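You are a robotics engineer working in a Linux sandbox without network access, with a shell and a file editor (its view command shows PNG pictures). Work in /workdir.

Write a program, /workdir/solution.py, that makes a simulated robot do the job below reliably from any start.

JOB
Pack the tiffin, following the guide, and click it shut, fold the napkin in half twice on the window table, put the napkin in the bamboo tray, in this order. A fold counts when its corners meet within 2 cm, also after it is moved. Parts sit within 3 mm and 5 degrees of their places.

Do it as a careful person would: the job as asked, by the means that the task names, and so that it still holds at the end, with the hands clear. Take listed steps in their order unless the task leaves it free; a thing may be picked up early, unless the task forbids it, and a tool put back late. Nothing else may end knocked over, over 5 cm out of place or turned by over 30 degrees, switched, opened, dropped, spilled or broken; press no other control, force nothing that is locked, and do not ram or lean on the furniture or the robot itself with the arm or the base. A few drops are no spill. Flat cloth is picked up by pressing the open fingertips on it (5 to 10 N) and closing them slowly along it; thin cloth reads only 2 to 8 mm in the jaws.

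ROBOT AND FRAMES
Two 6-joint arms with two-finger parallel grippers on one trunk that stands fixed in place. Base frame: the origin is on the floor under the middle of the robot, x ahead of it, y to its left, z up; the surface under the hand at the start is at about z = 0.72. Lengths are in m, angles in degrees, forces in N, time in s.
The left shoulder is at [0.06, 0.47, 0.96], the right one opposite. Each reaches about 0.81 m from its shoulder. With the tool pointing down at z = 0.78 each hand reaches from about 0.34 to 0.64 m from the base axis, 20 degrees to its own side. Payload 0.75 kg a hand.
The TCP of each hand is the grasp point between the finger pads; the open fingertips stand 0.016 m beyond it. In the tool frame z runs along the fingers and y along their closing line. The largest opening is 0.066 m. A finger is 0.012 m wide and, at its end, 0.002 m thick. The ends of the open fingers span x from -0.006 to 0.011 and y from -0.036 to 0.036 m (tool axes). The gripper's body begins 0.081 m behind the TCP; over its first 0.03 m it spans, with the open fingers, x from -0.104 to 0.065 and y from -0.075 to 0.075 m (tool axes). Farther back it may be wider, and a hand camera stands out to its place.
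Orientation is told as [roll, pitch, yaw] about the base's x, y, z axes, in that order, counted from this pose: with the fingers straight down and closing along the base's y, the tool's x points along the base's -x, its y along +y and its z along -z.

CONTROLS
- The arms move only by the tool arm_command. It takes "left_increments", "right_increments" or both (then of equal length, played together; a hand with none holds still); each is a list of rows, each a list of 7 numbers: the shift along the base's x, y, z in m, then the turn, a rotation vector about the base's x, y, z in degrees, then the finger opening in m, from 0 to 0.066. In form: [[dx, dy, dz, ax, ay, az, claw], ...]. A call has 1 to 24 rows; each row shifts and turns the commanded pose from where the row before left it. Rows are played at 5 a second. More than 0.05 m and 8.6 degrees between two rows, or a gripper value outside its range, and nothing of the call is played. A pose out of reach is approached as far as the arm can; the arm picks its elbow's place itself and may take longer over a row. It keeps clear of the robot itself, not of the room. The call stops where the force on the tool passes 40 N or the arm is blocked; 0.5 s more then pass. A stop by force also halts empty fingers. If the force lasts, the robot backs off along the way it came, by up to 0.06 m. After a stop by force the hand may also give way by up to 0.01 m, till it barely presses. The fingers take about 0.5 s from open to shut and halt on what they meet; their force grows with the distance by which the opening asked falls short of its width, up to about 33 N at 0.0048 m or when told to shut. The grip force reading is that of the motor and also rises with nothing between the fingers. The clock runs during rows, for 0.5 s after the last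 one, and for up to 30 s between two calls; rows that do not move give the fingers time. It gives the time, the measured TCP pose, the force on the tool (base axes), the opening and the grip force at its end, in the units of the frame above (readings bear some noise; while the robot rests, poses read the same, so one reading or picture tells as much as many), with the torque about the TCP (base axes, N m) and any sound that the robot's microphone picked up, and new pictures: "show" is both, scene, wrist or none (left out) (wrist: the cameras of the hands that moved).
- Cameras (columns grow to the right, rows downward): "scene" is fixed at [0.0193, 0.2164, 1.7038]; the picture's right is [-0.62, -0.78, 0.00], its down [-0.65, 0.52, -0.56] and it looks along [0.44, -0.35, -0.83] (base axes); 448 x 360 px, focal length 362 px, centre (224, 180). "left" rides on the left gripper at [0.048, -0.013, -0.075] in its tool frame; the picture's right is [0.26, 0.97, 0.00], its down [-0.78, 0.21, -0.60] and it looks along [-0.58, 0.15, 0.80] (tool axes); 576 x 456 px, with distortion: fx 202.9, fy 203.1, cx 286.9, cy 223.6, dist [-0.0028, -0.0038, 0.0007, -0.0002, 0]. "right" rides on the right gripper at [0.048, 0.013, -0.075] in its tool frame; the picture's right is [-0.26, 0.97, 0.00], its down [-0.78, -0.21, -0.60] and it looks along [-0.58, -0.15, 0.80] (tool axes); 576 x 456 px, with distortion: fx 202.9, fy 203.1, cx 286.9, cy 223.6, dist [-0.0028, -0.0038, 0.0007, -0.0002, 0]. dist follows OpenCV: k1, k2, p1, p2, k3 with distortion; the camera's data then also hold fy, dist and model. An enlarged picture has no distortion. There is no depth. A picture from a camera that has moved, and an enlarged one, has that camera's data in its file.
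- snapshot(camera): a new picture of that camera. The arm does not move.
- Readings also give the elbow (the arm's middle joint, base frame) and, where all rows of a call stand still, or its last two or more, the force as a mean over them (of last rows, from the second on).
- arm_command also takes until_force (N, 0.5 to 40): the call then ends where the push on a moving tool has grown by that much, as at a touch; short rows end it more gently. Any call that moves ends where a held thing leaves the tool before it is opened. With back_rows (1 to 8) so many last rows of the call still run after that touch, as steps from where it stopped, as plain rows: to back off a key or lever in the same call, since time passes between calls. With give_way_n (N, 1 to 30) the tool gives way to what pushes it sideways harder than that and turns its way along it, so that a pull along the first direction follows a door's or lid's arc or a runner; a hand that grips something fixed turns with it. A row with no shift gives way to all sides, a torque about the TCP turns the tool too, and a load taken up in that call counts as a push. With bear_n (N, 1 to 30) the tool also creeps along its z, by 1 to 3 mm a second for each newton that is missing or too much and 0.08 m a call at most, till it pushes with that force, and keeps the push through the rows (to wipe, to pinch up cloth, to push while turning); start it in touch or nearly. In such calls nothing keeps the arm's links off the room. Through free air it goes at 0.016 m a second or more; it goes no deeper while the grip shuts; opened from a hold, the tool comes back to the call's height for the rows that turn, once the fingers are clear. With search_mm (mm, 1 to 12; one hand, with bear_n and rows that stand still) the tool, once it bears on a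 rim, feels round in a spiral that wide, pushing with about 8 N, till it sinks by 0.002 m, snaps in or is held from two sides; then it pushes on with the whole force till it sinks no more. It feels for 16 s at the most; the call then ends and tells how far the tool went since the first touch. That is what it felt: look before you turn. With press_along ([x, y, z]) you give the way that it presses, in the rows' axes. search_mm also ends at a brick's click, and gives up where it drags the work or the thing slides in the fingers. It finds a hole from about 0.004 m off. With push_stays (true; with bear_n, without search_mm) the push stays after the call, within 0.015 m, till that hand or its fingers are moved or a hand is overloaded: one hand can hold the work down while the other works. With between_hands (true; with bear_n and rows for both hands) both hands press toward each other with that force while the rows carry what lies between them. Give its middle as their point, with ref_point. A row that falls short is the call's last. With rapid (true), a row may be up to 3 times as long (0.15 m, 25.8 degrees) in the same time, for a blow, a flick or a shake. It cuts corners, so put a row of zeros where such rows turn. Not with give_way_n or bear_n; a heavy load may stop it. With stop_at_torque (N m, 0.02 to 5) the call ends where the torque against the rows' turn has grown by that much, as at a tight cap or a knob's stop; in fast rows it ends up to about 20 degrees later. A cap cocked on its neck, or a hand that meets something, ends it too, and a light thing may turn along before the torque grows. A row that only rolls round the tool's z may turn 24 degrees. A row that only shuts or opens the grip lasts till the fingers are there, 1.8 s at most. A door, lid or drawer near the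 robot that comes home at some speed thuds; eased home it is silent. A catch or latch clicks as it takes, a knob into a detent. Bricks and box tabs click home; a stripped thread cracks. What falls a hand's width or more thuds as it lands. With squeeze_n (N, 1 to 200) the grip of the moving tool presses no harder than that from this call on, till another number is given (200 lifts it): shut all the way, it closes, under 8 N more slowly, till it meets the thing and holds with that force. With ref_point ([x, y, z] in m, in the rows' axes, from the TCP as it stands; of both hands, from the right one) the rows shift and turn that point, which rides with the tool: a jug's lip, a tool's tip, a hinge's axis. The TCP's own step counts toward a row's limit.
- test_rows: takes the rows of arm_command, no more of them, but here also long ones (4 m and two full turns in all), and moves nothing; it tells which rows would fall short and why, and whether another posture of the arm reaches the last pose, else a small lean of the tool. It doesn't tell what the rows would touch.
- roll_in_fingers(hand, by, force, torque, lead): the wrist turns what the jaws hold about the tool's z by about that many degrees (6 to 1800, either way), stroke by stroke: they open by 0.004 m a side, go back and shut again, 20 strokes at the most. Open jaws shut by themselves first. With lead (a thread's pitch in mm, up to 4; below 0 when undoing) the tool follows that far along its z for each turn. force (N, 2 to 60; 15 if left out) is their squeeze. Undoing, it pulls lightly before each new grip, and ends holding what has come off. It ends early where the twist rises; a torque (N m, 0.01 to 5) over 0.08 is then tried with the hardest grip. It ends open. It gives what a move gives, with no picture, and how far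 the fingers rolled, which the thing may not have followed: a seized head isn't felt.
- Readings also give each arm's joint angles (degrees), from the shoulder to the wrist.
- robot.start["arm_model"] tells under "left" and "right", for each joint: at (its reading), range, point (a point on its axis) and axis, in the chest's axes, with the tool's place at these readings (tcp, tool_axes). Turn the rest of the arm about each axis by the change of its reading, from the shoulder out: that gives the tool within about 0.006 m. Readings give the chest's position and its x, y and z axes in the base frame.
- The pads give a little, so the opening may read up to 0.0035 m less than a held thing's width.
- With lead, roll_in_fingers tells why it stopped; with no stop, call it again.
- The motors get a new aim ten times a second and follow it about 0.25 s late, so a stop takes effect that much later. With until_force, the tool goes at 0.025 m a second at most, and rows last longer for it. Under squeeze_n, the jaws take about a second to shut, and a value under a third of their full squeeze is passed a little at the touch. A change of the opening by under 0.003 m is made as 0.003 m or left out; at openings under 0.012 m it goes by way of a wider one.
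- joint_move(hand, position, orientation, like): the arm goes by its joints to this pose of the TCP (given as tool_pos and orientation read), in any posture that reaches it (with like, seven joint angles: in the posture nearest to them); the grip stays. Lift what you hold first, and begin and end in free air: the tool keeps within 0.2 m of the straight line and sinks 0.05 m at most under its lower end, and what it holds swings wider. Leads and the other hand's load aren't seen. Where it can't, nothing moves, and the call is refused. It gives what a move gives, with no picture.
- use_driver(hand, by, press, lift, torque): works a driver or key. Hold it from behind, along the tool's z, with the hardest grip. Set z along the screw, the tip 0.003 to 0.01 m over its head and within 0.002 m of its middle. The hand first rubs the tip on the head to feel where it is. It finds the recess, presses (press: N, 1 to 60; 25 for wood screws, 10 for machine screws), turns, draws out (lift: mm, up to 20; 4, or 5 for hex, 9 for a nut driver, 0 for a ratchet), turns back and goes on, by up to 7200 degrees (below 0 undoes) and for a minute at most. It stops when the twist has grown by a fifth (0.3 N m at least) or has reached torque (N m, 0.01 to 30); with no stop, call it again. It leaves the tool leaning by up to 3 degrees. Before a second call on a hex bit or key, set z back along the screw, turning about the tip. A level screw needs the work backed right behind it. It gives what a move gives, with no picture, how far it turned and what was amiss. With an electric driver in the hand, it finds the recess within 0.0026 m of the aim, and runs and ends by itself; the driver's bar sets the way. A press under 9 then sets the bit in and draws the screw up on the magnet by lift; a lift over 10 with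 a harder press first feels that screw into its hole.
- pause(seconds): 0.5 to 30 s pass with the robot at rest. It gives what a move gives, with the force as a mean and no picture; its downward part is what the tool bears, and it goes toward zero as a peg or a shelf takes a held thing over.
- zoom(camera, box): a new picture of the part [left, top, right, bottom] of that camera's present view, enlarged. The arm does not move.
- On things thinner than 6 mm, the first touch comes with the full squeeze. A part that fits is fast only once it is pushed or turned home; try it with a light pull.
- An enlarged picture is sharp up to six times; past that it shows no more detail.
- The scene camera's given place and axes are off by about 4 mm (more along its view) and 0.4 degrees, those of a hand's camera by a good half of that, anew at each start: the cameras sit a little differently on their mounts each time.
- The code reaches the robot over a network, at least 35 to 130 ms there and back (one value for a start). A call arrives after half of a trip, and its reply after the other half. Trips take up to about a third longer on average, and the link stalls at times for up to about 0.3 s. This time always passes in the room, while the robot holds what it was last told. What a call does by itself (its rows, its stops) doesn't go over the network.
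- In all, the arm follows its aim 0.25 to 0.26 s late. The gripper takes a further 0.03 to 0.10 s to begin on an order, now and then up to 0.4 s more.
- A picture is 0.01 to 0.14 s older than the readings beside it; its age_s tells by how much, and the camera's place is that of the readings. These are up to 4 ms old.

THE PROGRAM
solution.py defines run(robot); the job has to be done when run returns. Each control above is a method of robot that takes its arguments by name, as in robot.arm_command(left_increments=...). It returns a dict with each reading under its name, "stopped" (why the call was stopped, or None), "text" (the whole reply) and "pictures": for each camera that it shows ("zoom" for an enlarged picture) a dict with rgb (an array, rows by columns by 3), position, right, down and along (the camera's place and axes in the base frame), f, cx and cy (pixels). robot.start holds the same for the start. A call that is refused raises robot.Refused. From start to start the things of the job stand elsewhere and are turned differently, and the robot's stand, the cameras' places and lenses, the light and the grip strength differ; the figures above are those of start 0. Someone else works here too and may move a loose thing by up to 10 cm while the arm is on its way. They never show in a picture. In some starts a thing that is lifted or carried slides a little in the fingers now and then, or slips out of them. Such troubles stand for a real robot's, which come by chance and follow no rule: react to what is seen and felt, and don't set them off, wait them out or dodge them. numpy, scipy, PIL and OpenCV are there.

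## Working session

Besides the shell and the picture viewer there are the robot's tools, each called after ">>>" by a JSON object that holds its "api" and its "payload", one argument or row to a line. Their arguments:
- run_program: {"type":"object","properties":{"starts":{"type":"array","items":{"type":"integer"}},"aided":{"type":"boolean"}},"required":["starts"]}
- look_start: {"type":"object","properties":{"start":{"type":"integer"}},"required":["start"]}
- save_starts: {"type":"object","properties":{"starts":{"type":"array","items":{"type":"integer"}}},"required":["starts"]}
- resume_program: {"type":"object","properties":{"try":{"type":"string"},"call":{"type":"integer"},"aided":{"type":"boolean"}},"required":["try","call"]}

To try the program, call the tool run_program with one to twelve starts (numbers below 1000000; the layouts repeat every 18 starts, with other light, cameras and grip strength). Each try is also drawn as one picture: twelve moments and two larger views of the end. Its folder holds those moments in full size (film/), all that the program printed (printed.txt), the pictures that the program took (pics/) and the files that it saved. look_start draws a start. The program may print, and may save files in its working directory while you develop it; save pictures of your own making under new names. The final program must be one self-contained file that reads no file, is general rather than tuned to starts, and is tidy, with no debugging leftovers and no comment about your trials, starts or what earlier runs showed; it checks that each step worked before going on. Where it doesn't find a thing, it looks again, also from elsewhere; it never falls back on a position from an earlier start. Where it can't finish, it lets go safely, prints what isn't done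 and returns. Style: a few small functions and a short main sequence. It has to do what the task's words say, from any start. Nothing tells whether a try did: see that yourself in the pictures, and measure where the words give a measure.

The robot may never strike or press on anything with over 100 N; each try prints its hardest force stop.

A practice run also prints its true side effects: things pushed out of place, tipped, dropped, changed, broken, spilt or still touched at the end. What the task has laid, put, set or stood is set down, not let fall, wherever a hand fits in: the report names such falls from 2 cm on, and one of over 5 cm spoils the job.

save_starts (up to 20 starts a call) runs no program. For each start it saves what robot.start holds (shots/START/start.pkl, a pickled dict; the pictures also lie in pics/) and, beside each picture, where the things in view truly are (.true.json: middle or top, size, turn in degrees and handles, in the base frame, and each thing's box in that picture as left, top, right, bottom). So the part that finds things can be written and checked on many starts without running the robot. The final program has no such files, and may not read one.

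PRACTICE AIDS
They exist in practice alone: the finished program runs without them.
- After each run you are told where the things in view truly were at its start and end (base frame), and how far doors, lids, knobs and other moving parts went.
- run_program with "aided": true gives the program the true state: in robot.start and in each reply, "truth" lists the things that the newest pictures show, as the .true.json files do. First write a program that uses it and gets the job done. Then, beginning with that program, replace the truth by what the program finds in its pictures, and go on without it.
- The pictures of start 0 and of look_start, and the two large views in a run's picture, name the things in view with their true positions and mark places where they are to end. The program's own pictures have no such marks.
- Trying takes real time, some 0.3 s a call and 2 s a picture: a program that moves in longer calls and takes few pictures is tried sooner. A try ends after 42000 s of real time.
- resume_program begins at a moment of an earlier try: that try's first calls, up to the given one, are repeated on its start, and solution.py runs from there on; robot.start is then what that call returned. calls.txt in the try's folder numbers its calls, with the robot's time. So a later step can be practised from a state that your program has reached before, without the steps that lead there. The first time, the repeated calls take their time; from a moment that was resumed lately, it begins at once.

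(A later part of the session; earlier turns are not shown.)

>>> {"api": "run_program", "payload": {
  "starts": [1,2,4,6,9,10,15,17],
  "aided": true
}}

```text
start 1: the program ran to its end; ended at 1094 s after 838 calls; force stops 0; side effects: none; picture: runs/153_start1/film.png
truly, at the start (base frame, m): yellow rice tin middle [0.578, -0.411, 0.752], turned -90.0 degrees; roti roll middle [0.342, -0.412, 0.739], turned 0.0 degrees; roti roll middle [0.402, -0.412, 0.739], turned 0.0 degrees; roti roll middle [0.455, -0.423, 0.739], turned 15.0 degrees; laddoo sweet middle [0.549, -0.202, 0.747], turned -90.0 degrees; laddoo sweet middle [0.549, -0.277, 0.747], turned -90.0 degrees; laddoo sweet middle [0.625, -0.17, 0.747], turned -158.0 degrees; laddoo sweet middle [0.641, -0.254, 0.747], turned -134.0 degrees; red tiffin tin middle [0.383, -0.549, 0.752], turned -90.0 degrees; green tiffin tin middle [0.469, -0.675, 0.755], turned -90.0 degrees; tiffin lid middle [0.568, -0.562, 0.744], turned -90.0 degrees; napkin middle [0.452, 0.172, 0.72], its own corners [[0.339, 0.326, 0.721], [0.299, 0.069, 0.721], [0.558, 0.025, 0.721], [0.598, 0.282, 0.722]], 100% lying open; tray top [0.415, -0.239, 0.733], turned -90.0 degrees; bamboo tray middle [0.415, -0.239, 0.739], turned -90.0 degrees; blue board middle [0.483, -0.437, 0.724], turned -90.0 degrees
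truly, at the end (base frame, m): yellow rice tin middle [0.579, -0.414, 0.752], turned -89.0 degrees; red tiffin tin middle [0.579, -0.414, 0.792], turned -90.0 degrees; green tiffin tin middle [0.579, -0.414, 0.835], turned -87.0 degrees; tiffin lid middle [0.579, -0.414, 0.871], turned -91.0 degrees; napkin middle [0.418, -0.239, 0.737], its own corners [[0.355, -0.174, 0.736], [0.359, -0.18, 0.734], [0.359, -0.18, 0.735], [0.362, -0.172, 0.736]], 26% lying open; tray top [0.415, -0.239, 0.733], turned -90.0 degrees; bamboo tray middle [0.415, -0.239, 0.739], turned -90.0 degrees; blue board middle [0.483, -0.437, 0.724], turned -90.0 degrees
re snap 16 ro ro ro gr snap 23 la <green tin 0.19 moved 1> <laddoo 0.78 moved 96> la la <green tin 0.29 moved 1> la la la la li snap 23 
TIFFIN t=726 Y[579,-414] re[0,0,40] ro[-1,24]y1 ro[-3,-25]y0 ro[-2,0]y0 gr[0,0,83] la[-20,19] la[18,-18] la[-19,-19] la[16,19] li[0,0,119]
box [452,169] -9 [261,255] l+1r-2 w 2.1 1.7 <l+0,32> <r-0,32> hang [-2,-8] 
  F1 [[-2,-3],[-4,1]]
box [134,267] table 349 0.5 16 slid [-10,4] face 2.1 [12,15] back [[-4,-2],[-2,3]] end 1 w2.1 far [443,186] -49 d84 far [442,186] -48 d80 far [440,185] -48 d48 moved [3,5] b19 set [[-15,1,13],[-10,-3,20]] up [[7,-4,1],[17,-7,1]] 
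  F2 [[9,1,0],[16,-5,1]] MAX 17
box [368,163] 155 [124,134] table 349 0.5 14 slid [2,-2] face 4.4 M16 before M12 passed 2.9 M12 tray [-1,-4] 0.98 laid M19 TRAY [[6,4,2],[8,-3,2]] MAX 9 [3,0,-2] 0.26 t=1082
in tray [131,127] [-5,1]

start 2: the program ran to its end; ended at 1013 s after 839 calls; force stops 0; side effects: none; picture: runs/153_start2/film.png
truly, at the start (base frame, m): yellow rice tin middle [0.575, -0.418, 0.752], turned -91.0 degrees; roti roll middle [0.344, -0.376, 0.739], turned 93.0 degrees; roti roll middle [0.358, -0.438, 0.739], turned -47.0 degrees; roti roll middle [0.461, -0.429, 0.739], turned -76.0 degrees; laddoo sweet middle [0.642, -0.199, 0.747], turned -9.0 degrees; laddoo sweet middle [0.549, -0.282, 0.747], turned -91.0 degrees; laddoo sweet middle [0.647, -0.094, 0.736], turned -139.0 degrees; laddoo sweet middle [0.645, -0.27, 0.747], turned 7.0 degrees; red tiffin tin middle [0.377, -0.55, 0.752], turned -91.0 degrees; green tiffin tin middle [0.458, -0.678, 0.755], turned -91.0 degrees; tiffin lid middle [0.561, -0.568, 0.744], turned -91.0 degrees; napkin middle [0.445, 0.134, 0.72], its own corners [[0.276, 0.224, 0.721], [0.351, -0.025, 0.721], [0.604, 0.047, 0.721], [0.529, 0.296, 0.722]], 100% lying open; tray top [0.417, -0.241, 0.733], turned -91.0 degrees; blue board middle [0.479, -0.441, 0.724], turned -91.0 degrees; bamboo tray middle [0.417, -0.241, 0.739], turned -91.0 degrees
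truly, at the end (base frame, m): yellow rice tin middle [0.566, -0.448, 0.752], turned -94.0 degrees; red tiffin tin middle [0.566, -0.448, 0.792], turned -90.0 degrees; green tiffin tin middle [0.566, -0.448, 0.835], turned -91.0 degrees; tiffin lid middle [0.566, -0.448, 0.871], turned -92.0 degrees; napkin middle [0.391, 0.198, 0.724], its own corners [[0.471, 0.235, 0.726], [0.473, 0.185, 0.721], [0.477, 0.183, 0.721], [0.474, 0.227, 0.721]], 31% lying open; window table top [0.655, -0.4, 0.72], turned -90.0 degrees; tray top [0.417, -0.241, 0.733], turned -91.0 degrees; bamboo tray middle [0.417, -0.241, 0.739], turned -91.0 degrees; blue board middle [0.48, -0.441, 0.724], turned -91.0 degrees
<yellow tin 0.74 moved 29> re snap 23 ro ro ro <roti 0.26 moved 1> gr snap 23 la la la la la la la li snap 16 
TIFFIN t=721 Y[566,-448] re[0,0,40] ro[0,22]y0 ro[-4,-24]y0 ro[-2,-1]y0 gr[0,0,83] la[19,21] la[17,-17] la[-22,-18]t157 la[-18,19] li[0,0,119]
box [449,133] 16 [261,260] box [430,81] 13 [260,260] hov [[9,3]] l-1r-4 r+0 w 2.2 1.9 <l-1,32> <r-0,33> hang [-2,-7] 
  F1 [[1,-3],[-1,3]]
box [134,268] table 351 1.0 7 slid [-11,4] face 1.9 [17,18] back [[-1,-3],[1,2]] end 2 w1.9 far [491,175] -46 d124 napkin: the hands cannot keep in step; trying again
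  !! t=979.2 ['stopped in row 4 (left hand): the force on the tool changed by as much as was asked; the commanded pose now li']
box [144,140] box [148,138] table 350 1.0 5 napkin: the left arm cannot reach [0.383 0.23  0.766]; trying again
TROUBLE stop
The left hand is not parked (the left arm cannot reach [0.385 0.227 0.946])

start 4: the program ran to its end; ended at 1143 s after 1073 calls; force stops 0; side effects: none; picture: runs/153_start4/film.png
truly, at the start (base frame, m): yellow rice tin middle [0.528, -0.429, 0.752], turned -90.0 degrees; roti roll middle [0.309, -0.409, 0.739], turned 97.0 degrees; roti roll middle [0.431, -0.532, 0.739], turned -172.0 degrees; roti roll middle [0.412, -0.43, 0.739], turned 0.0 degrees; laddoo sweet middle [0.498, -0.219, 0.747], turned -90.0 degrees; laddoo sweet middle [0.498, -0.294, 0.747], turned -90.0 degrees; laddoo sweet middle [0.593, -0.217, 0.747], turned 163.0 degrees; laddoo sweet middle [0.593, -0.297, 0.747], turned -177.0 degrees; red tiffin tin middle [0.333, -0.567, 0.752], turned -90.0 degrees; green tiffin tin middle [0.419, -0.693, 0.755], turned -90.0 degrees; tiffin lid middle [0.518, -0.579, 0.744], turned -90.0 degrees; napkin middle [0.361, 0.124, 0.72], its own corners [[0.215, 0.247, 0.721], [0.236, -0.013, 0.721], [0.498, 0.005, 0.721], [0.477, 0.264, 0.722]], 100% lying open; window table top [0.605, -0.45, 0.72], turned -90.0 degrees; tray top [0.364, -0.257, 0.733], turned -90.0 degrees; bamboo tray middle [0.364, -0.257, 0.739], turned -90.0 degrees; blue board middle [0.433, -0.455, 0.724], turned -90.0 degrees
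truly, at the end (base frame, m): yellow rice tin middle [0.541, -0.419, 0.752], turned -90.0 degrees; roti roll middle [0.538, -0.394, 0.783], turned 90.0 degrees; roti roll middle [0.538, -0.443, 0.783], turned -90.0 degrees; laddoo sweet middle [0.558, -0.403, 0.831], turned -50.0 degrees; red tiffin tin middle [0.541, -0.419, 0.792], turned -90.0 degrees; green tiffin tin middle [0.541, -0.419, 0.835], turned -89.0 degrees; tiffin lid middle [0.538, -0.417, 0.873], turned -89.0 degrees; napkin middle [0.361, 0.124, 0.72], its own corners [[0.215, 0.247, 0.721], [0.236, -0.013, 0.721], [0.498, 0.005, 0.721], [0.477, 0.264, 0.722]], 100% lying open; window table top [0.605, -0.45, 0.72], turned -90.0 degrees; tray top [0.366, -0.257, 0.733], turned -90.0 degrees; bamboo tray middle [0.366, -0.257, 0.739], turned -90.0 degrees; blue board middle [0.435, -0.455, 0.724], turned -90.0 degrees
re snap 16 <roti 0.80 moved 53> ro ro ro gr gr <green tin 0.29 moved 1> gr gr gr gr snap 23 la la la la la la <laddoo 0.99 moved 8> la li li li li li li TROUBLE the lid is not in its place

start 6: the program ran to its end; ended at 1020 s after 809 calls; force stops 0; side effects: none; picture: runs/153_start6/film.png
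truly, at the start (base frame, m): yellow rice tin middle [0.53, -0.465, 0.752], turned -90.0 degrees; roti roll middle [0.301, -0.484, 0.739], turned -146.0 degrees; roti roll middle [0.354, -0.465, 0.739], turned 0.0 degrees; roti roll middle [0.414, -0.465, 0.739], turned 0.0 degrees; laddoo sweet middle [0.501, -0.255, 0.747], turned -90.0 degrees; laddoo sweet middle [0.501, -0.33, 0.747], turned -90.0 degrees; laddoo sweet middle [0.569, -0.255, 0.747], turned -90.0 degrees; laddoo sweet middle [0.569, -0.33, 0.747], turned -90.0 degrees; red tiffin tin middle [0.335, -0.602, 0.752], turned -90.0 degrees; green tiffin tin middle [0.42, -0.728, 0.755], turned -90.0 degrees; tiffin lid middle [0.52, -0.615, 0.744], turned -90.0 degrees; napkin middle [0.429, 0.079, 0.72], its own corners [[0.319, 0.235, 0.721], [0.274, -0.021, 0.721], [0.532, -0.07, 0.721], [0.577, 0.185, 0.722]], 100% lying open; window table top [0.605, -0.45, 0.72], turned -90.0 degrees; tray top [0.367, -0.292, 0.733], turned -90.0 degrees; bamboo tray middle [0.367, -0.292, 0.739], turned -90.0 degrees; blue board middle [0.435, -0.49, 0.724], turned -90.0 degrees
truly, at the end (base frame, m): yellow rice tin middle [0.527, -0.473, 0.752], turned -91.0 degrees; red tiffin tin middle [0.527, -0.473, 0.792], turned -88.0 degrees; green tiffin tin middle [0.527, -0.473, 0.835], turned -88.0 degrees; tiffin lid middle [0.527, -0.473, 0.871], turned -90.0 degrees; napkin middle [0.368, -0.288, 0.737], its own corners [[0.309, -0.226, 0.735], [0.313, -0.221, 0.734], [0.313, -0.222, 0.735], [0.316, -0.221, 0.736]], 27% lying open; window table top [0.605, -0.45, 0.72], turned -90.0 degrees; tray top [0.367, -0.292, 0.733], turned -90.0 degrees; bamboo tray middle [0.367, -0.292, 0.739], turned -90.0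 degrees; blue board middle [0.435, -0.49, 0.724], turned -90.0 degrees
re snap 16 ro ro ro gr snap 23 la <laddoo 0.99 moved 9> la la la la la li snap 16 
TIFFIN t=609 Y[527,-473] re[0,0,40] ro[-1,23]y-3 ro[0,-24]y0 ro[-3,0]y-3 gr[0,0,83] la[-19,19] la[15,-16]t36 la[-21,-17] la[18,21] li[0,0,119]
box [434,80] -9 [257,258] hov [[3,32]] napkin: the napkin has moved; trying again
box [434,80] -10 [257,258] hov [[1,20]] l-4r-1 l+5 l+2 w 2.0 2.0 <l+2,33> <r+0,33> hang [0,-8] 
  F1 [[-1,-5],[-3,4]]
box [132,260] table 299 0.5 17 slid [-11,4] face 2.0 [16,17] back [[-3,-3],[-1,5]] end 4 w2.0 far [461,180] -51 d96 far [466,185] -50 d80 far [464,182] -50 d49 moved [4,-4] b19 set [[-16,9,19],[-16,4,20]] up [[-1,4,1],[2,-1,1]] 
  F2 [[-2,4,1],[1,-2,1]] MAX 6
box [381,191] 129 [130,133] table 299 0.0 10 slid [4,0] face 2.8 M11 before M12 passed 3.2 M11 tray [0,-6] 0.96 laid M6 TRAY [[-5,4,1],[1,-3,2]] MAX 9 [1,4,-2] 0.27 t=1010
in tray [131,131] [-4,-4]

start 9: the program ran to its end; ended at 1007 s after 892 calls; force stops 0; side effects: none; picture: runs/153_start9/film.png
truly, at the start (base frame, m): yellow rice tin middle [0.588, -0.419, 0.752], turned 166.0 degrees; roti roll middle [0.339, -0.383, 0.739], turned 4.0 degrees; roti roll middle [0.42, -0.393, 0.739], turned -10.0 degrees; roti roll middle [0.466, -0.408, 0.739], turned 0.0 degrees; laddoo sweet middle [0.704, -0.14, 0.736], turned 84.0 degrees; laddoo sweet middle [0.553, -0.273, 0.747], turned -90.0 degrees; laddoo sweet middle [0.622, -0.199, 0.747], turned -90.0 degrees; laddoo sweet middle [0.64, -0.269, 0.747], turned -55.0 degrees; red tiffin tin middle [0.385, -0.544, 0.752], turned -90.0 degrees; green tiffin tin middle [0.47, -0.671, 0.755], turned -90.0 degrees; tiffin lid middle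 [0.57, -0.559, 0.744], turned -90.0 degrees; napkin middle [0.445, 0.154, 0.72], its own corners [[0.348, 0.318, 0.721], [0.282, 0.067, 0.721], [0.536, -0.003, 0.721], [0.601, 0.249, 0.722]], 100% lying open; tray top [0.419, -0.235, 0.733], turned -90.0 degrees; bamboo tray middle [0.419, -0.235, 0.739], turned -90.0 degrees; blue board middle [0.486, -0.433, 0.724], turned -90.0 degrees
truly, at the end (base frame, m): yellow rice tin middle [0.591, -0.421, 0.752], turned 171.0 degrees; roti roll middle [0.588, -0.399, 0.783], turned -84.0 degrees; roti roll middle [0.592, -0.445, 0.783], turned -86.0 degrees; roti roll middle [0.589, -0.422, 0.783], turned -84.0 degrees; laddoo sweet middle [0.576, -0.443, 0.829], turned -92.0 degrees; red tiffin tin middle [0.591, -0.421, 0.792], turned -85.0 degrees; green tiffin tin middle [0.591, -0.421, 0.835], turned -82.0 degrees; tiffin lid middle [0.592, -0.416, 0.874], turned -91.0 degrees; napkin middle [0.445, 0.154, 0.72], its own corners [[0.348, 0.318, 0.721], [0.282, 0.067, 0.721], [0.536, -0.003, 0.721], [0.601, 0.249, 0.722]], 100% lying open; tray top [0.42, -0.234, 0.733], turned -90.0 degrees; bamboo tray middle [0.42, -0.234, 0.739], turned -90.0 degrees; blue board middle [0.487, -0.433, 0.724], turned -90.0 degrees
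re snap 23 ro ro ro gr gr snap 23 la la la la la la la li li li li li li TROUBLE the lid is not in its place

start 10: the program ran to its end; ended at 907 s after 713 calls; force stops 0; side effects: none; picture: runs/153_start10/film.png
truly, at the start (base frame, m): yellow rice tin middle [0.535, -0.452, 0.752], turned -88.0 degrees; roti roll middle [0.299, -0.459, 0.739], turned 2.0 degrees; roti roll middle [0.359, -0.457, 0.739], turned 2.0 degrees; roti roll middle [0.406, -0.439, 0.739], turned 9.0 degrees; laddoo sweet middle [0.5, -0.243, 0.747], turned -88.0 degrees; laddoo sweet middle [0.512, -0.302, 0.747], turned 120.0 degrees; laddoo sweet middle [0.584, -0.214, 0.747], turned -130.0 degrees; laddoo sweet middle [0.574, -0.297, 0.747], turned 79.0 degrees; red tiffin tin middle [0.343, -0.595, 0.752], turned -88.0 degrees; green tiffin tin middle [0.432, -0.718, 0.755], turned -88.0 degrees; tiffin lid middle [0.529, -0.603, 0.744], turned -88.0 degrees; napkin middle [0.437, 0.136, 0.72], its own corners [[0.295, 0.264, 0.721], [0.307, 0.004, 0.721], [0.57, 0.013, 0.721], [0.558, 0.272, 0.722]], 100% lying open; window table top [0.605, -0.45, 0.72], turned -90.0 degrees; tray top [0.367, -0.284, 0.733], turned -88.0 degrees; blue board middle [0.44, -0.48, 0.724], turned -88.0 degrees; bamboo tray middle [0.367, -0.284, 0.739], turned -88.0 degrees
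truly, at the end (base frame, m): yellow rice tin middle [0.536, -0.456, 0.752], turned -89.0 degrees; red tiffin tin middle [0.536, -0.456, 0.792], turned -89.0 degrees; green tiffin tin middle [0.536, -0.456, 0.835], turned -88.0 degrees; tiffin lid middle [0.536, -0.456, 0.871], turned -89.0 degrees; napkin middle [0.375, -0.283, 0.737], its own corners [[0.314, -0.219, 0.735], [0.328, -0.21, 0.734], [0.328, -0.21, 0.735], [0.324, -0.215, 0.737]], 27% lying open; window table top [0.605, -0.45, 0.72], turned -90.0 degrees; tray top [0.368, -0.284, 0.733], turned -88.0 degrees; bamboo tray middle [0.368, -0.284, 0.739], turned -88.0 degrees; blue board middle [0.441, -0.48, 0.724], turned -88.0 degrees
re snap 23 ro ro ro gr snap 23 la <green tin 0.26 moved 1> la la <laddoo 0.91 moved 57> la la li snap 16 
TIFFIN t=562 Y[536,-456] re[0,0,40] ro[-1,24]y-1 ro[-2,-24]y0 ro[-2,1]y-2 gr[0,0,83] la[-19,21] la[17,-19] la[-21,-18] la[18,18] li[0,0,119]
box [443,132] 2 [261,260] l-2r+0 w 1.8 2.2 <l+1,31> <r+1,33> hang [-1,-9] 
  F1 [[2,-4],[-2,4]]
box [133,260] table 296 -0.5 12 slid [-8,2] face 2.0 [14,15] back [[-3,-4],[0,4]] end 8 w1.5 far [462,182] -50 d99 far [473,192] -49 d82 far [473,192] -49 d49 moved [3,-7] b19 set [[-20,11,19],[-19,4,20]] up [[-6,12,1],[-4,5,1]] 
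  F2 [[-6,12,1],[-4,5,1]] MAX 14
box [396,197] 125 [130,137] table 296 -1.0 10 slid [0,-1] face 3.1 M19 before M18 passed 3.1 M18 tray [1,-3] 0.98 laid M14 TRAY [[-9,14,1],[-5,4,3]] MAX 17 [7,1,-2] 0.27 t=897
in tray [132,129] [-9,0]

start 15: the program ran to its end; ended at 1257 s after 1068 calls; force stops 0; side effects: none; picture: runs/153_start15/film.png
truly, at the start (base frame, m): yellow rice tin middle [0.58, -0.415, 0.752], turned -90.0 degrees; roti roll middle [0.344, -0.415, 0.739], turned 0.0 degrees; roti roll middle [0.404, -0.443, 0.739], turned 84.0 degrees; roti roll middle [0.464, -0.415, 0.739], turned 0.0 degrees; laddoo sweet middle [0.631, -0.101, 0.737], turned -37.0 degrees; laddoo sweet middle [0.551, -0.28, 0.747], turned -90.0 degrees; laddoo sweet middle [0.547, -0.199, 0.747], turned -94.0 degrees; laddoo sweet middle [0.606, -0.213, 0.747], turned -109.0 degrees; red tiffin tin middle [0.385, -0.552, 0.752], turned -90.0 degrees; green tiffin tin middle [0.47, -0.678, 0.755], turned -90.0 degrees; tiffin lid middle [0.57, -0.565, 0.744], turned -90.0 degrees; napkin middle [0.506, 0.154, 0.72], its own corners [[0.379, 0.297, 0.721], [0.364, 0.037, 0.721], [0.626, 0.018, 0.721], [0.641, 0.277, 0.722]], 100% lying open; tray top [0.41, -0.215, 0.733], turned 88.0 degrees; bamboo tray middle [0.41, -0.215, 0.739], turned 88.0 degrees; blue board middle [0.485, -0.44, 0.724], turned -90.0 degrees
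truly, at the end (base frame, m): yellow rice tin middle [0.58, -0.414, 0.752], turned -87.0 degrees; red tiffin tin middle [0.58, -0.414, 0.792], turned -84.0 degrees; green tiffin tin middle [0.58, -0.414, 0.835], turned -84.0 degrees; tiffin lid middle [0.58, -0.414, 0.871], turned -90.0 degrees; napkin middle [0.406, -0.221, 0.738], its own corners [[0.341, -0.167, 0.736], [0.346, -0.167, 0.734], [0.344, -0.16, 0.734], [0.346, -0.154, 0.736]], 27% lying open; tray top [0.407, -0.226, 0.733], turned 91.0 degrees; bamboo tray middle [0.407, -0.226, 0.739], turned 91.0 degrees; blue board middle [0.485, -0.44, 0.724], turned -90.0 degrees
re snap 23 <roti 0.82 moved 71> ro ro ro <roti 0.25 moved 1> gr   !! t=232.4 ['stopped in row 4 (right hand): the held thing left the tool; the commanded pose is now the measured one']
green tin: stopped in row 4 (right hand): the held thing left the tool; the commanded pose is now the measured one; trying again
gr green tin: stopped in row 4 (right hand): the held thing left the tool; the commanded pose is now the measured one; trying again
gr snap 23 la la la <green tin 0.25 moved 2> la la la la la la li snap 23 
TIFFIN t=850 Y[580,-414] re[0,0,40] ro[-2,22]y1 ro[-2,-24]y2 ro[-1,-1]y2 gr[0,0,83] la[-21,-18]t113 la[22,-17] la[-19,20] la[18,21] li[0,0,119]
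box [510,152] -3 [268,258] box [422,80] -5 [256,259] l+1r+1 w 3.1 1.5 <l-1,33> <r-1,32> hang [-2,-8] 
  F1 [[4,5],[3,4]]
box [132,265] table 349 0.5 10 slid [-9,3] face 1.9 [20,19] back [[3,3],[3,4]] end -2 w3.1 end -5 w2.2 far [450,178] -52 d91 far [450,179] -52 d82 far [450,179] -52 d49 moved [-1,4] b19 set [[-7,3,23],[-7,3,22]] up [[6,4,1],[14,2,0]] 
  F2 [[8,3,1],[13,2,0]] MAX 18
box [369,177] 132 [130,134] table 348 0.0 7 slid [2,1] face 2.8 M18 before M15 passed 3.1 M16 tray [-1,-1] 0.83 laid M22 TRAY [[-3,4,2],[9,-1,2]] MAX 14 [-1,5,-1] 0.27 t=1246
in tray [132,131] [0,-4]

start 17: the program ran to its end; ended at 954 s after 765 calls; force stops 0; side effects: none; picture: runs/153_start17/film.png
truly, at the start (base frame, m): yellow rice tin middle [0.53, -0.465, 0.752], turned -90.0 degrees; roti roll middle [0.294, -0.465, 0.739], turned 0.0 degrees; roti roll middle [0.354, -0.465, 0.739], turned 0.0 degrees; roti roll middle [0.414, -0.465, 0.739], turned 0.0 degrees; laddoo sweet middle [0.501, -0.255, 0.747], turned -90.0 degrees; laddoo sweet middle [0.497, -0.363, 0.747], turned 170.0 degrees; laddoo sweet middle [0.578, -0.21, 0.747], turned 98.0 degrees; laddoo sweet middle [0.572, -0.277, 0.747], turned 101.0 degrees; red tiffin tin middle [0.335, -0.602, 0.752], turned -90.0 degrees; green tiffin tin middle [0.42, -0.728, 0.755], turned -90.0 degrees; tiffin lid middle [0.52, -0.615, 0.744], turned -90.0 degrees; napkin middle [0.355, 0.082, 0.72], its own corners [[0.226, 0.223, 0.721], [0.214, -0.037, 0.721], [0.477, -0.052, 0.721], [0.488, 0.207, 0.722]], 100% lying open; tray top [0.367, -0.292, 0.733], turned -90.0 degrees; blue board middle [0.435, -0.49, 0.724], turned -90.0 degrees; bamboo tray middle [0.367, -0.292, 0.739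], turned -90.0 degrees; tiffin guide middle [0.738, -0.357, 0.853], turned -94.0 degrees
truly, at the end (base frame, m): yellow rice tin middle [0.529, -0.467, 0.752], turned -91.0 degrees; red tiffin tin middle [0.529, -0.467, 0.792], turned -88.0 degrees; green tiffin tin middle [0.529, -0.467, 0.835], turned -88.0 degrees; tiffin lid middle [0.529, -0.467, 0.871], turned -90.0 degrees; napkin middle [0.364, -0.286, 0.737], its own corners [[0.305, -0.223, 0.736], [0.307, -0.221, 0.734], [0.307, -0.223, 0.735], [0.309, -0.218, 0.736]], 27% lying open; tray top [0.367, -0.292, 0.733], turned -90.0 degrees; bamboo tray middle [0.367, -0.292, 0.739], turned -90.0 degrees; blue board middle [0.435, -0.49, 0.724], turned -90.0 degrees; tiffin guide middle [0.738, -0.357, 0.853], turned -94.0 degrees
re snap 16 ro ro ro gr snap 23 la la la la la la li snap 23 
TIFFIN t=610 Y[529,-467] re[0,0,40] ro[-1,25]y0 ro[-1,-22]y0 ro[-3,1]y0 gr[0,0,83] la[-19,20] la[18,-14] la[-20,-17] la[18,23] li[0,0,119]
box [362,82] -2 [257,256] l+1r-1 w 2.2 2.8 <l-1,33> <r+1,32> hang [-4,-7] 
  F1 [[0,-2],[-3,1]]
box [132,260] table 299 0.5 12 slid [-6,2] face 1.9 [13,14] back [[-1,-2],[-1,2]] end 4 w1.9 far [450,191] -46 d80 far [450,191] -45 d80 far [450,192] -45 d48 moved [3,1] b19 set [[-15,6,17],[-14,5,18]] up [[2,4,2],[6,2,2]] 
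  F2 [[2,5,2],[5,2,2]] MAX 6
box [373,174] 148 [125,135] table 299 0.5 9 slid [0,1] face 3.4 M9 before M6 passed 3.1 M7 tray [0,-6] 0.80 laid M13 TRAY [[-1,2,2],[4,-2,2]] MAX 6 [-3,6,-2] 0.27 t=944
in tray [129,127] [1,-5]
```

```bash
cd /workdir && sed -n 1,118p src/50_things.py
```

```text
# ---------------------------------------------------------------- things

def ring(radius, z=0.0, count=72):
    angles = np.linspace(0, 2 * np.pi, count, endpoint=False)
    return np.c_[radius * np.cos(angles), radius * np.sin(angles), np.full(count, z)]


TIN_RADIUS, LADDOO_RADIUS, TRAY_HALF = 0.056, 0.0185, 0.095
FLOOR, NESTING = 0.003, 0.005                  # a tin's floor over its foot; how deep it sits in the one below
ROTI = np.vstack([ring(0.0125, end, 36)[:, [2, 0, 1]] * [1, 1, 0.82] for end in (-0.033, 0.033)])
LADDOO = np.vstack([ring(LADDOO_RADIUS * np.cos(a), LADDOO_RADIUS * np.sin(a), 40) for a in np.linspace(-1.1, 1.5, 20)])
TRAY = ring(0.01, 0, 30) + np.sign(ring(0.01, 0, 30).round(9)) * (TRAY_HALF - 0.01)
WALL, SPOT = ring(TIN_RADIUS, -0.018), ring(0.005, 0, 6)

# body: points whose hull is the outline; height: of their origin over the foot; top: over the origin;
# core and radius: the plan, as half the sides of a rectangle and a margin round it;
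# skin: points that show its colour; hue: red less green, and green less blue, as shares of the light.
Shape = namedtuple("Shape", "count body height top core radius skin hue")
SHAPES = {
    "tray": Shape(1, TRAY, 0.020, 0, (0.085, 0.085), 0.01, ring(0.05, -0.016, 12), (0.06, 0.12)),
    "yellow tin": Shape(1, ring(TIN_RADIUS), 0.046, 0, (0, 0), TIN_RADIUS, WALL, (0.11, 0.18)),
    "red tin": Shape(1, ring(TIN_RADIUS), 0.046, 0, (0, 0), TIN_RADIUS, WALL, (0.34, 0)),
    "green tin": Shape(1, ring(TIN_RADIUS), 0.052, 0, (0, 0), TIN_RADIUS, WALL, (-0.21, 0.1)),
    "lid": Shape(1, ring(TIN_RADIUS), 0.009, 0.022, (0, 0), TIN_RADIUS, ring(0.035, 0.002, 12), (0.01, 0.01)),
    "roti": Shape(3, ROTI, 0.010, 0.010, (0.029, 0.008), 0.004, SPOT, (0.04, 0.085)),
    "laddoo": Shape(4, LADDOO, 0.0168, 0.014, (0, 0), LADDOO_RADIUS, SPOT, (0.12, 0.19)),
}
RESTING = np.array([0.02, 0.02, 0.0007, 0.002, 0.002, 0.5])      # how far a first guess may be off


class Thing:
    def __init__(self, kind, pos, yaw=0.0):
        self.kind, self.pos, self.rot = kind, np.array(pos, float), turn(yaw * UP)
        self.shape, self.body, self.support = SHAPES[kind], SHAPES[kind].body, 0.0
        self.small, self.tries = self.shape.count > 1, 0

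    @property
    def yaw(self):
        return bearing(self.rot[:, 0])

    def distance(self, points):
        """How far points lie outside it, or outside the column below it."""
        local = (points - self.pos) @ turn(self.yaw * UP)
        beside = np.linalg.norm(np.maximum(np.abs(local[..., :2]) - self.shape.core, 0), axis=-1) - self.shape.radius
        above = local[..., 2] - self.shape.top
        return np.where((beside > 0) & (above > 0), np.hypot(beside, above), np.maximum(beside, above))

    def points(self):
        return self.pos + self.body @ self.rot.T

    def outline(self, view, count=60):
        """Points spread evenly along its outline in a view: in its own axes, as pixels, their normals."""
        pixels = view.project(self.points())
        hull = cv2.convexHull(np.float32(pixels), returnPoints=False)[:, 0]
        hull = np.r_[hull, hull[0]]
        length = np.r_[0, np.cumsum(np.linalg.norm(np.diff(pixels[hull], axis=0), axis=1))]
        marks = (np.arange(count) + 0.5) / count * length[-1]
        own = np.transpose([np.interp(marks, length, axis) for axis in self.body[hull].T])
        pixels = view.project(self.pos + own @ self.rot.T)
        return own, pixels, normals(pixels, view.project(self.pos))

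    def marks(self, view, reach):
        """Its outline's points with a clear edge in reach; and how many are in sight at all."""
        own, pixels, outward = self.outline(view)
        seen = sample(view.free, pixels) > 0.5
        found, clear = find_edges(view.layers, pixels, outward, reach, 0.12)
        clear &= seen & (sample(view.free, found) > 0.5)
        return own[clear], found[clear], outward[clear], seen.sum()

    def fit(self, views, spread=RESTING, axes=np.eye(3), reach=0.006):
        """Move it onto the edges in these views; support tells what share of its outline they bear out."""
        pos, rot, x = self.pos, self.rot, np.zeros(6)

        def misses(x):
            self.pos, self.rot = pos + axes @ x[:3], turn(axes @ x[3:]) @ rot
            return np.concatenate([((view.project(self.pos + own @ self.rot.T) - found) * outward).sum(1)
                                   for view, (own, found, outward, _) in zip(views, marks)])

        def misfit(x):
            miss = misses(x)
            return np.r_[miss / np.sqrt(1 + (miss / softness) ** 2), 0.7 * x / spread]

        scales = [view.f / np.linalg.norm(view.pos - pos) for view in views]
        for share in (1, 0.6, 0.3, 0.15, 0.15):
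            marks = [self.marks(view, max(2.5, share * reach * scale)) for view, scale in zip(views, scales)]
            softness = max(0.8, share * reach * np.mean(scales) / 2)
            x = least_squares(misfit, x, x_scale=spread, max_nfev=8).x
        borne = np.abs(misses(x)) < max(1.0, 0.0008 * np.mean(scales))
        self.support = borne.sum() / max(25, sum(mark[3] for mark in marks))
        if self.small and borne.any():                               # one straight edge alone proves nothing
            self.support *= 1 - (unit(np.vstack([mark[0] for mark in marks])[borne] / self.body.max(0)).mean(0)[:2] ** 2).sum()
        return self

    def stain(self, views):
        """How far its colour in these views is from that of its kind."""
        colours, skin = [], self.pos + self.shape.skin
        for view in views:
            pixels, seen = view.project(skin), True
            if self.shape.skin is WALL:
                seen = (unit(view.pos - skin) * unit(WALL * [1, 1, 0])).sum(1) > 0.3
            colours.append(sample(view.rgb, pixels)[seen & (sample(view.free, pixels) > 0.5)])
        colours = np.vstack(colours)
        hues = -np.diff(colours) / (colours.sum(1, keepdims=True) + 20)
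        return np.linalg.norm(np.median(hues, 0) - self.shape.hue) if len(hues) > 4 else 0.08


def edge_field(views, plan, levels):
    """The edges that views show on a plan, as complex numbers: their strength, and twice their bearing."""
    total, weights = 0, 0.1
    for view in views:
        layers, seen = plan.lay(view, view.layers, levels)
        slope = (np.gradient(layers, axis=0) + 1j * np.gradient(layers, axis=1))
        steep = (view.pos[2] - levels) ** 2 / ((view.pos[2] - levels) ** 2 + ((plan.xy - view.pos[:2]) ** 2).sum(2))
        weight = cv2.erode(seen, disc(2)) * steep ** 2
        total, weights = total + weight * (slope ** 2).sum(2) / ((np.abs(slope) ** 2).sum(2) + 0.04 ** 2), weights + weight
    return total / weights
```

```bash
cd /workdir && python3 - <<'E'
import pickle,numpy as np
for s in (4,9):
    st=pickle.load(open('runs/153_start%d/state.pkl'%s,'rb')); print(s,len(st['log']),st['board'])
    last=None
    for i,e in enumerate(st['log']):
        T={o['name']:o for o in e['truth']}
        o=[]
        for top,base in (('green tiffin tin','red tiffin tin'),('tiffin lid','green tiffin tin')):
            if top in T and base in T:
                d=(np.array(T[top]['centre'])-T[base]['centre'])*1e3
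                if np.hypot(*d[:2])<30 and np.abs(d-[0,0,43]).max()>.5: o.append('%s%s t%s'%(top[:2],d.round().astype(int).tolist(),T[top]['tilt']))
        if o and o!=last: print(' ',i,*o,end=';')
        last=o
    print()
E
```

```text
4 122 [ 0.43470114 -0.45573347 -0.00278651]
  29 gr[-1, -3, 75] t0;  30 gr[0, -2, 46] t5;  31 gr[-1, -2, 46] t5;  34 gr[-3, -6, 77] t1;  35 gr[-1, -3, 46] t6;  36 gr[-1, -2, 46] t6;  43 gr[-2, -1, 76] t3;  44 gr[-2, -2, 46] t5;  45 gr[-1, -2, 46] t5;  48 gr[-1, -1, 77] t4;  49 gr[-2, -3, 46] t5;  50 gr[-1, -3, 46] t5;  53 gr[-3, -4, 77] t3;  54 gr[-1, -2, 46] t4;  55 gr[0, -2, 46] t5;  58 gr[-2, 2, 82] t1;  59 gr[0, 0, 44] t0;  95 ti[-3, 1, 74] t1;  96 ti[-3, 2, 38] t5;  100 ti[-3, 0, 73] t6;  101 ti[-4, 2, 39] t6;  105 ti[-3, -1, 69] t6;  106 ti[-3, 3, 38] t5;  107 ti[-2, 2, 38] t5;  110 ti[-4, 0, 66] t6;  111 ti[-3, 3, 38] t7;  115 ti[-5, 2, 71] t7;  116 ti[-3, 2, 38] t5;  117 ti[-4, 2, 38] t5;  120 ti[-5, 2, 70] t6;  121 ti[-2, 3, 38] t5;
9 94 [ 0.49360151 -0.43304581 -0.01372494]
  27 gr[-1, -6, 84] t1;  28 gr[1, -3, 46] t4;  29 gr[0, -2, 46] t4;  32 gr[-2, -2, 74] t1;  33 gr[0, 0, 44] t0;  67 ti[0, 4, 77] t3;  68 ti[1, 5, 38] t7;  69 ti[2, 5, 38] t7;  72 ti[-3, 2, 74] t8;  73 ti[1, 4, 39] t6;  77 ti[1, 1, 76] t7;  78 ti[0, 5, 38] t7;  82 ti[0, 3, 79] t8;  83 ti[0, 4, 38] t6;  84 ti[-1, 4, 38] t5;  87 ti[-2, 1, 71] t6;  88 ti[1, 4, 39] t6;  92 ti[-1, 3, 68] t6;  93 ti[1, 5, 39] t8;
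```

```bash
cd /workdir && cat > an23.py <<'E'
from an14 import *
N={'red tin':'red tiffin tin','green tin':'green tiffin tin','yellow tin':'yellow rice tin','lid':'tiffin lid'}
def true(e,k):
    o=[o for o in e['truth'] if o['name']==N[k]]
    return at(o[0]['centre'],o[0]['foot_top_z'][0]+SHAPES[k].height) if o else None
for run,items in (('153_start4',[(29,'green tin','red tin'),(58,'green tin','red tin'),(95,'lid','green tin')]),('153_start9',[(27,'green tin','red tin'),(32,'green tin','red tin'),(67,'lid','green tin')])):
    log,view=load(run)
    for i,top,base in items:
        out=[]
        for j in range(i-5,i+1):
            e=log[j]; v,arm=view(e); p=true(e,base)
            if p is not None and j<i and (j==i-1 or gap(v.pos,p)<.1):
                t=Thing(base,p).fit([v],reach=.003); out.append('%d base%s %.2f'%(j,(t.pos-p)*1e3,t.support))
            if j>=i-1:
                p=true(e,top); t=Thing(top,p).fit([v],np.array(GRIPS[top].play),v.tool); h=(t.pos-v.tcp)@v.tool
                out.append('held%s %.2f h%s'%((arm.pos+arm.rot@h-p)*1e3,t.support,h*1e3))
        print(run,top,' | '.join(out))
E
python3 an23.py; sed -n 1,75p src/30_view.py
```

```text
153_start4 green tin 24 base[ 3.4 -0.8  0.2] 0.89 | 25 base[ 3.5 -0.7  0.3] 0.86 | 28 base[ 3.4 -1.7  1.1] 0.78 | held[ 3.6  1.2 -0. ] 1.00 h[  1.3 -52.8  -6.3] | held[ 4.5  0.6 -0. ] 0.97 h[  1.4 -52.7  -6.5]
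153_start4 green tin 53 base[-4.1  3.1 -0. ] 0.15 | 54 base[-1.8  0.3  0. ] 0.12 | 55 base[ 0.9 -0.3 -0. ] 0.25 | 56 base[ 3.1 -2.5  0.1] 0.24 | 57 base[2.2 0.7 0.5] 0.68 | held[ 3.4 -1.5  0.6] 0.44 h[  5.3  53.7 -11.5] | held[ 4.5 -1.5  0.9] 0.60 h[  3.7  53.6 -11.8]
153_start4 lid 90 base[ 1.  -0.7  0.7] 0.54 | 91 base[ 1.9 -0.4 -0. ] 0.47 | 94 base[0.7 0.6 0. ] 0.52 | held[ 3.3 -0.7 -0.6] 0.66 h[ 3.7 -0.6 25.7] | held[ 3.5 -0.9  0.4] 0.75 h[ 3.6 -0.7 25.8]
153_start9 green tin 22 base[ 7.4 -1.   0.4] 0.82 | 23 base[ 7.4 -0.8  0.5] 0.74 | 26 base[ 7.4 -1.7  0.4] 0.63 | held[5.8 0.6 0.3] 0.97 h[  2.  -53.2   0.1] | held[7.6 2.  1.6] 0.94 h[  1.8 -52.1  -1.3]
153_start9 green tin 27 base[ 0.1 -0.8  0. ] 0.12 | 28 base[0.4 0.1 0. ] 0.05 | 29 base[-2.6  0.3 -0. ] 0.22 | 30 base[1.6 0.  0.1] 0.24 | 31 base[ 7.1 -1.6  0.5] 0.60 | held[ 5.4 -0.   0.9] 0.69 h[  1.8 -54.   -2.5] | held[0.9 6.  4.5] 0.38 h[  5.9 -46.8  -6.5]
153_start9 lid 62 base[2.5 0.5 0.1] 0.13 | 63 base[ 6.5 -0.5  0. ] 0.74 | 64 base[0. 0. 0.] 0.00 | 65 base[0. 0. 0.] 0.00 | 66 base[5.7 1.8 0.9] 0.48 | held[0.9 0.7 4.2] 0.14 h[14.1  0.4 30.3] | held[ 5.2 -1.1  4.1] 0.85 h[ 5.  -0.3 24.7]

# ---------------------------------------------------------------- pictures

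# One finger in tool axes, y counted outward from the jaw's face: its outline, and the
# three straight edges that the hand camera sees against the room.
FINGER_PARTS = ([(0.009, 0, 0.016), (-0.001, 0, 0.016), (0.009, 0.002, 0.016),
                 (-0.023, 0.004, -0.055), (0.019, 0.003, -0.036), (0.019, 0.021, -0.036)],
                [(0.026, 0.003, -0.041), (0.026, 0.028, -0.041), (-0.021, 0.004, -0.05), (0.026, 0.006, -0.06),
                 (0.026, 0.028, -0.06), (-0.018, 0.005, -0.078), (0.018, 0.028, -0.074)])
FINGER_EDGES = np.array([[(-0.0011, -0.0006, 0.0144), (-0.0209, 0.0045, -0.0447)],
                         [(0.0087, -0.0003, 0.0153), (-0.0005, -0.0007, 0.0144)],
                         [(0.0083, 0.0018, 0.0155), (0.0170, 0.0168, -0.0247)]])


def finger_points(points, side, width):
    return (np.asarray(points) + [0, width / 2, 0]) * [1, side, 1]


class View:
    """A picture without distortion, and the true place of its camera."""

    def __init__(self, picture, arm=None):
        self.f, self.middle = picture["f"], np.array([picture["cx"], picture["cy"]]) - 0.5
        rgb = np.asarray(picture["rgb"], np.float32)
        if picture.get("dist") is not None:
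            lens = [np.array([[self.f, 0, self.middle[0]], [0, fy, self.middle[1]], [0, 0, 1]])
                    for fy in (picture.get("fy", self.f), self.f)]
            rgb = cv2.undistort(rgb, lens[0], np.array(picture["dist"], float), None, lens[1])
        self.rgb = cv2.GaussianBlur(rgb, (0, 0), 0.7)
        self.pos = np.array(picture["position"], float)
        self.rot = Rotation.from_matrix(np.transpose([picture[k] for k in ("right", "down", "along")])).as_matrix()
        self.free = np.zeros(rgb.shape[:2], np.float32)
        self.free[3:-3, 3:-3] = 1
        self.layers = np.dstack([self.tints(), 0.5 * self.warmth(), 0.25 * np.log(self.light() + 20)])
        self.arm = arm
        if arm:
            self.q, self.width = arm.q, arm.width
            pos, rot, _ = arm.forward(self.q)
            self.seat = (self.pos - pos) @ rot, rot.T @ self.rot
            self.place(arm.offsets, arm.mount)
            for side in (-1, 1):
                for part in FINGER_PARTS:
                    self.hide(self.from_tool(finger_points(part, side, self.width)), self.f / 50)

    def place(self, offsets, mount):
        self.tcp, self.tool, _ = self.arm.forward(self.q + offsets)
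        self.pos = self.tcp + self.tool @ (self.seat[0] + mount[:3])
        self.rot = self.tool @ turn(mount[3:]) @ self.seat[1]

    def from_tool(self, points):
        return self.tcp + points @ self.tool.T

    def project(self, points):
        local = (points - self.pos) @ self.rot
        return self.f * local[..., :2] / np.maximum(local[..., 2:], 1e-3) + self.middle

    def ground(self, pixels, z):
        """Where the rays of these pixels meet the level z."""
        flat = (np.asarray(pixels) - self.middle) / self.f
        rays = np.concatenate([flat, np.ones_like(flat[..., :1])], -1) @ self.rot.T
        return self.pos + rays * (z - self.pos[2]) / np.minimum(rays[..., 2:], -1e-3)

    def hide(self, points, margin=0):
        """Mark what lies behind the hull of these points as not seen."""
        hull = cv2.convexHull(np.int32(np.clip(self.project(points), -3000, 3000)))
        cv2.fillConvexPoly(self.free, hull, 0)
        cv2.polylines(self.free, [hull], True, 0, 1 + int(2 * margin))

    def light(self):
        return self.rgb.mean(2)

    def warmth(self):
        """From about -0.3 (the board) over 0 (steel) and 0.4 (wood) to 0.7 (a laddoo)."""
        return (self.rgb[..., 0] - self.rgb[..., 2]) / (self.rgb[..., 0] + self.rgb[..., 2] + 10)
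```

```bash
cd /workdir && cat cm.py | head -20; grep -c snapshot runs/153_start9/calls.txt; python3 - <<'E'
for r,k in (('153_start9',67),('153_start4',29)):
    L=[l for l in open('/workdir/runs/%s/calls.txt'%r) if 'snapshot' in l and 'scene' not in l]; print(r,L[k][:80])
E
cat > t71.py <<'E'
def run(robot):
    d=resumed(robot,open('/workdir/from.txt').read().strip()); R=d.R; R.opening=0.0
    d.look(R); top,base=('lid','green tin') if R.width>.01 else ('green tin','red tin'); gapz=.036 if top=='lid' else .043
    def rel():
        d.look(R); return np.array(d.true(top)[0]['centre'])-d.true(base)[0]['centre']-gapz*UP,d.true(top)[0]['tilt']
    m=lambda v:str((np.array(v)*1e3).round().astype(int).tolist()).replace(' ','')
    rot=R.rot
    try:
      for name,off in TRIALS:
        e,_=rel(); pos=R.pos-e+P(*off,0)/1e3
        R.move(pos+.012*UP,rot,step=.012,within=.001); e,t=rel(); b=np.array(d.true(base)[0]['centre']); print(name,m(e),'t',t,end=' -> ')
        R.move(pos+.004*UP,rot,step=.005,within=.0008)
        if name=='S0': R.move(pos-.002*UP,rot,step=.003); R.follow([(pos-.002*UP+s,rot) for s in [*ring(.003,0,10),.003*heading(0),0,0]])
        if name=='S1': R.follow([(pos+s,rot) for s in [*ring(.0028,.003,10),*ring(.005,.0025,16),*ring(.003,.001,10),0,-.002*UP,-.002*UP]])
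        if name=='S2': r=play({R:[[0]*7]*3},bear_n=8,search_mm=7,press_along=list(unit(-UP-.25*unit(at(R.pos-R.shoulder,0)))))
        e,t=rel(); print(m(e),'t',t,'base',m((np.array(d.true(base)[0]['centre'])-b)[:2]),'hand',m(R.pos-pos))
        if 'snap' in R.reply['text']: break
        if name=='S2': lift_off([R],.012)
        R.move(at(R.pos,pos[2]+.02),rot,step=.005,within=.002)
    except Trouble as e: print('TROUBLE',e)
E
echo 153_start9 > from.txt; echo "[dict(TRIALS=[('S1',(4,0)),('S1',(0,-4)),('S1',(-4,0)),('S1',(0,5)),('S1',(0,0)),('S0',(0,3)),('S0',(3,0)),('S2',(0,4)),('S2',(-4,0))])]" > var.txt; cat t_common.py t_h.py t71.py > t.py; ./build.sh t.py
```

```text
import sys,pickle
for r in sys.argv[1:]:
    calls=[l.split() for l in open(f'runs/{r}/calls.txt') if l[0].isdigit()]; log=pickle.load(open(f'runs/{r}/state.pkl','rb'))['log']
    snaps=[int(c[0]) for c in calls if c[-1]=='snapshot']; z=[int(c[0]) for c in calls if c[-1]=='zoom']
    if len(snaps)>len(log): snaps.remove(z[0]-1)
    print(r,' '.join('%d%s%s'%(n,l['side'][0],l['tag']) for n,l in zip(snaps[-len(log):],log) if l['tag'] not in('survey',)))
95
153_start9 614 696.9 s snapshot

153_start4 196 208.6 s snapshot
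```

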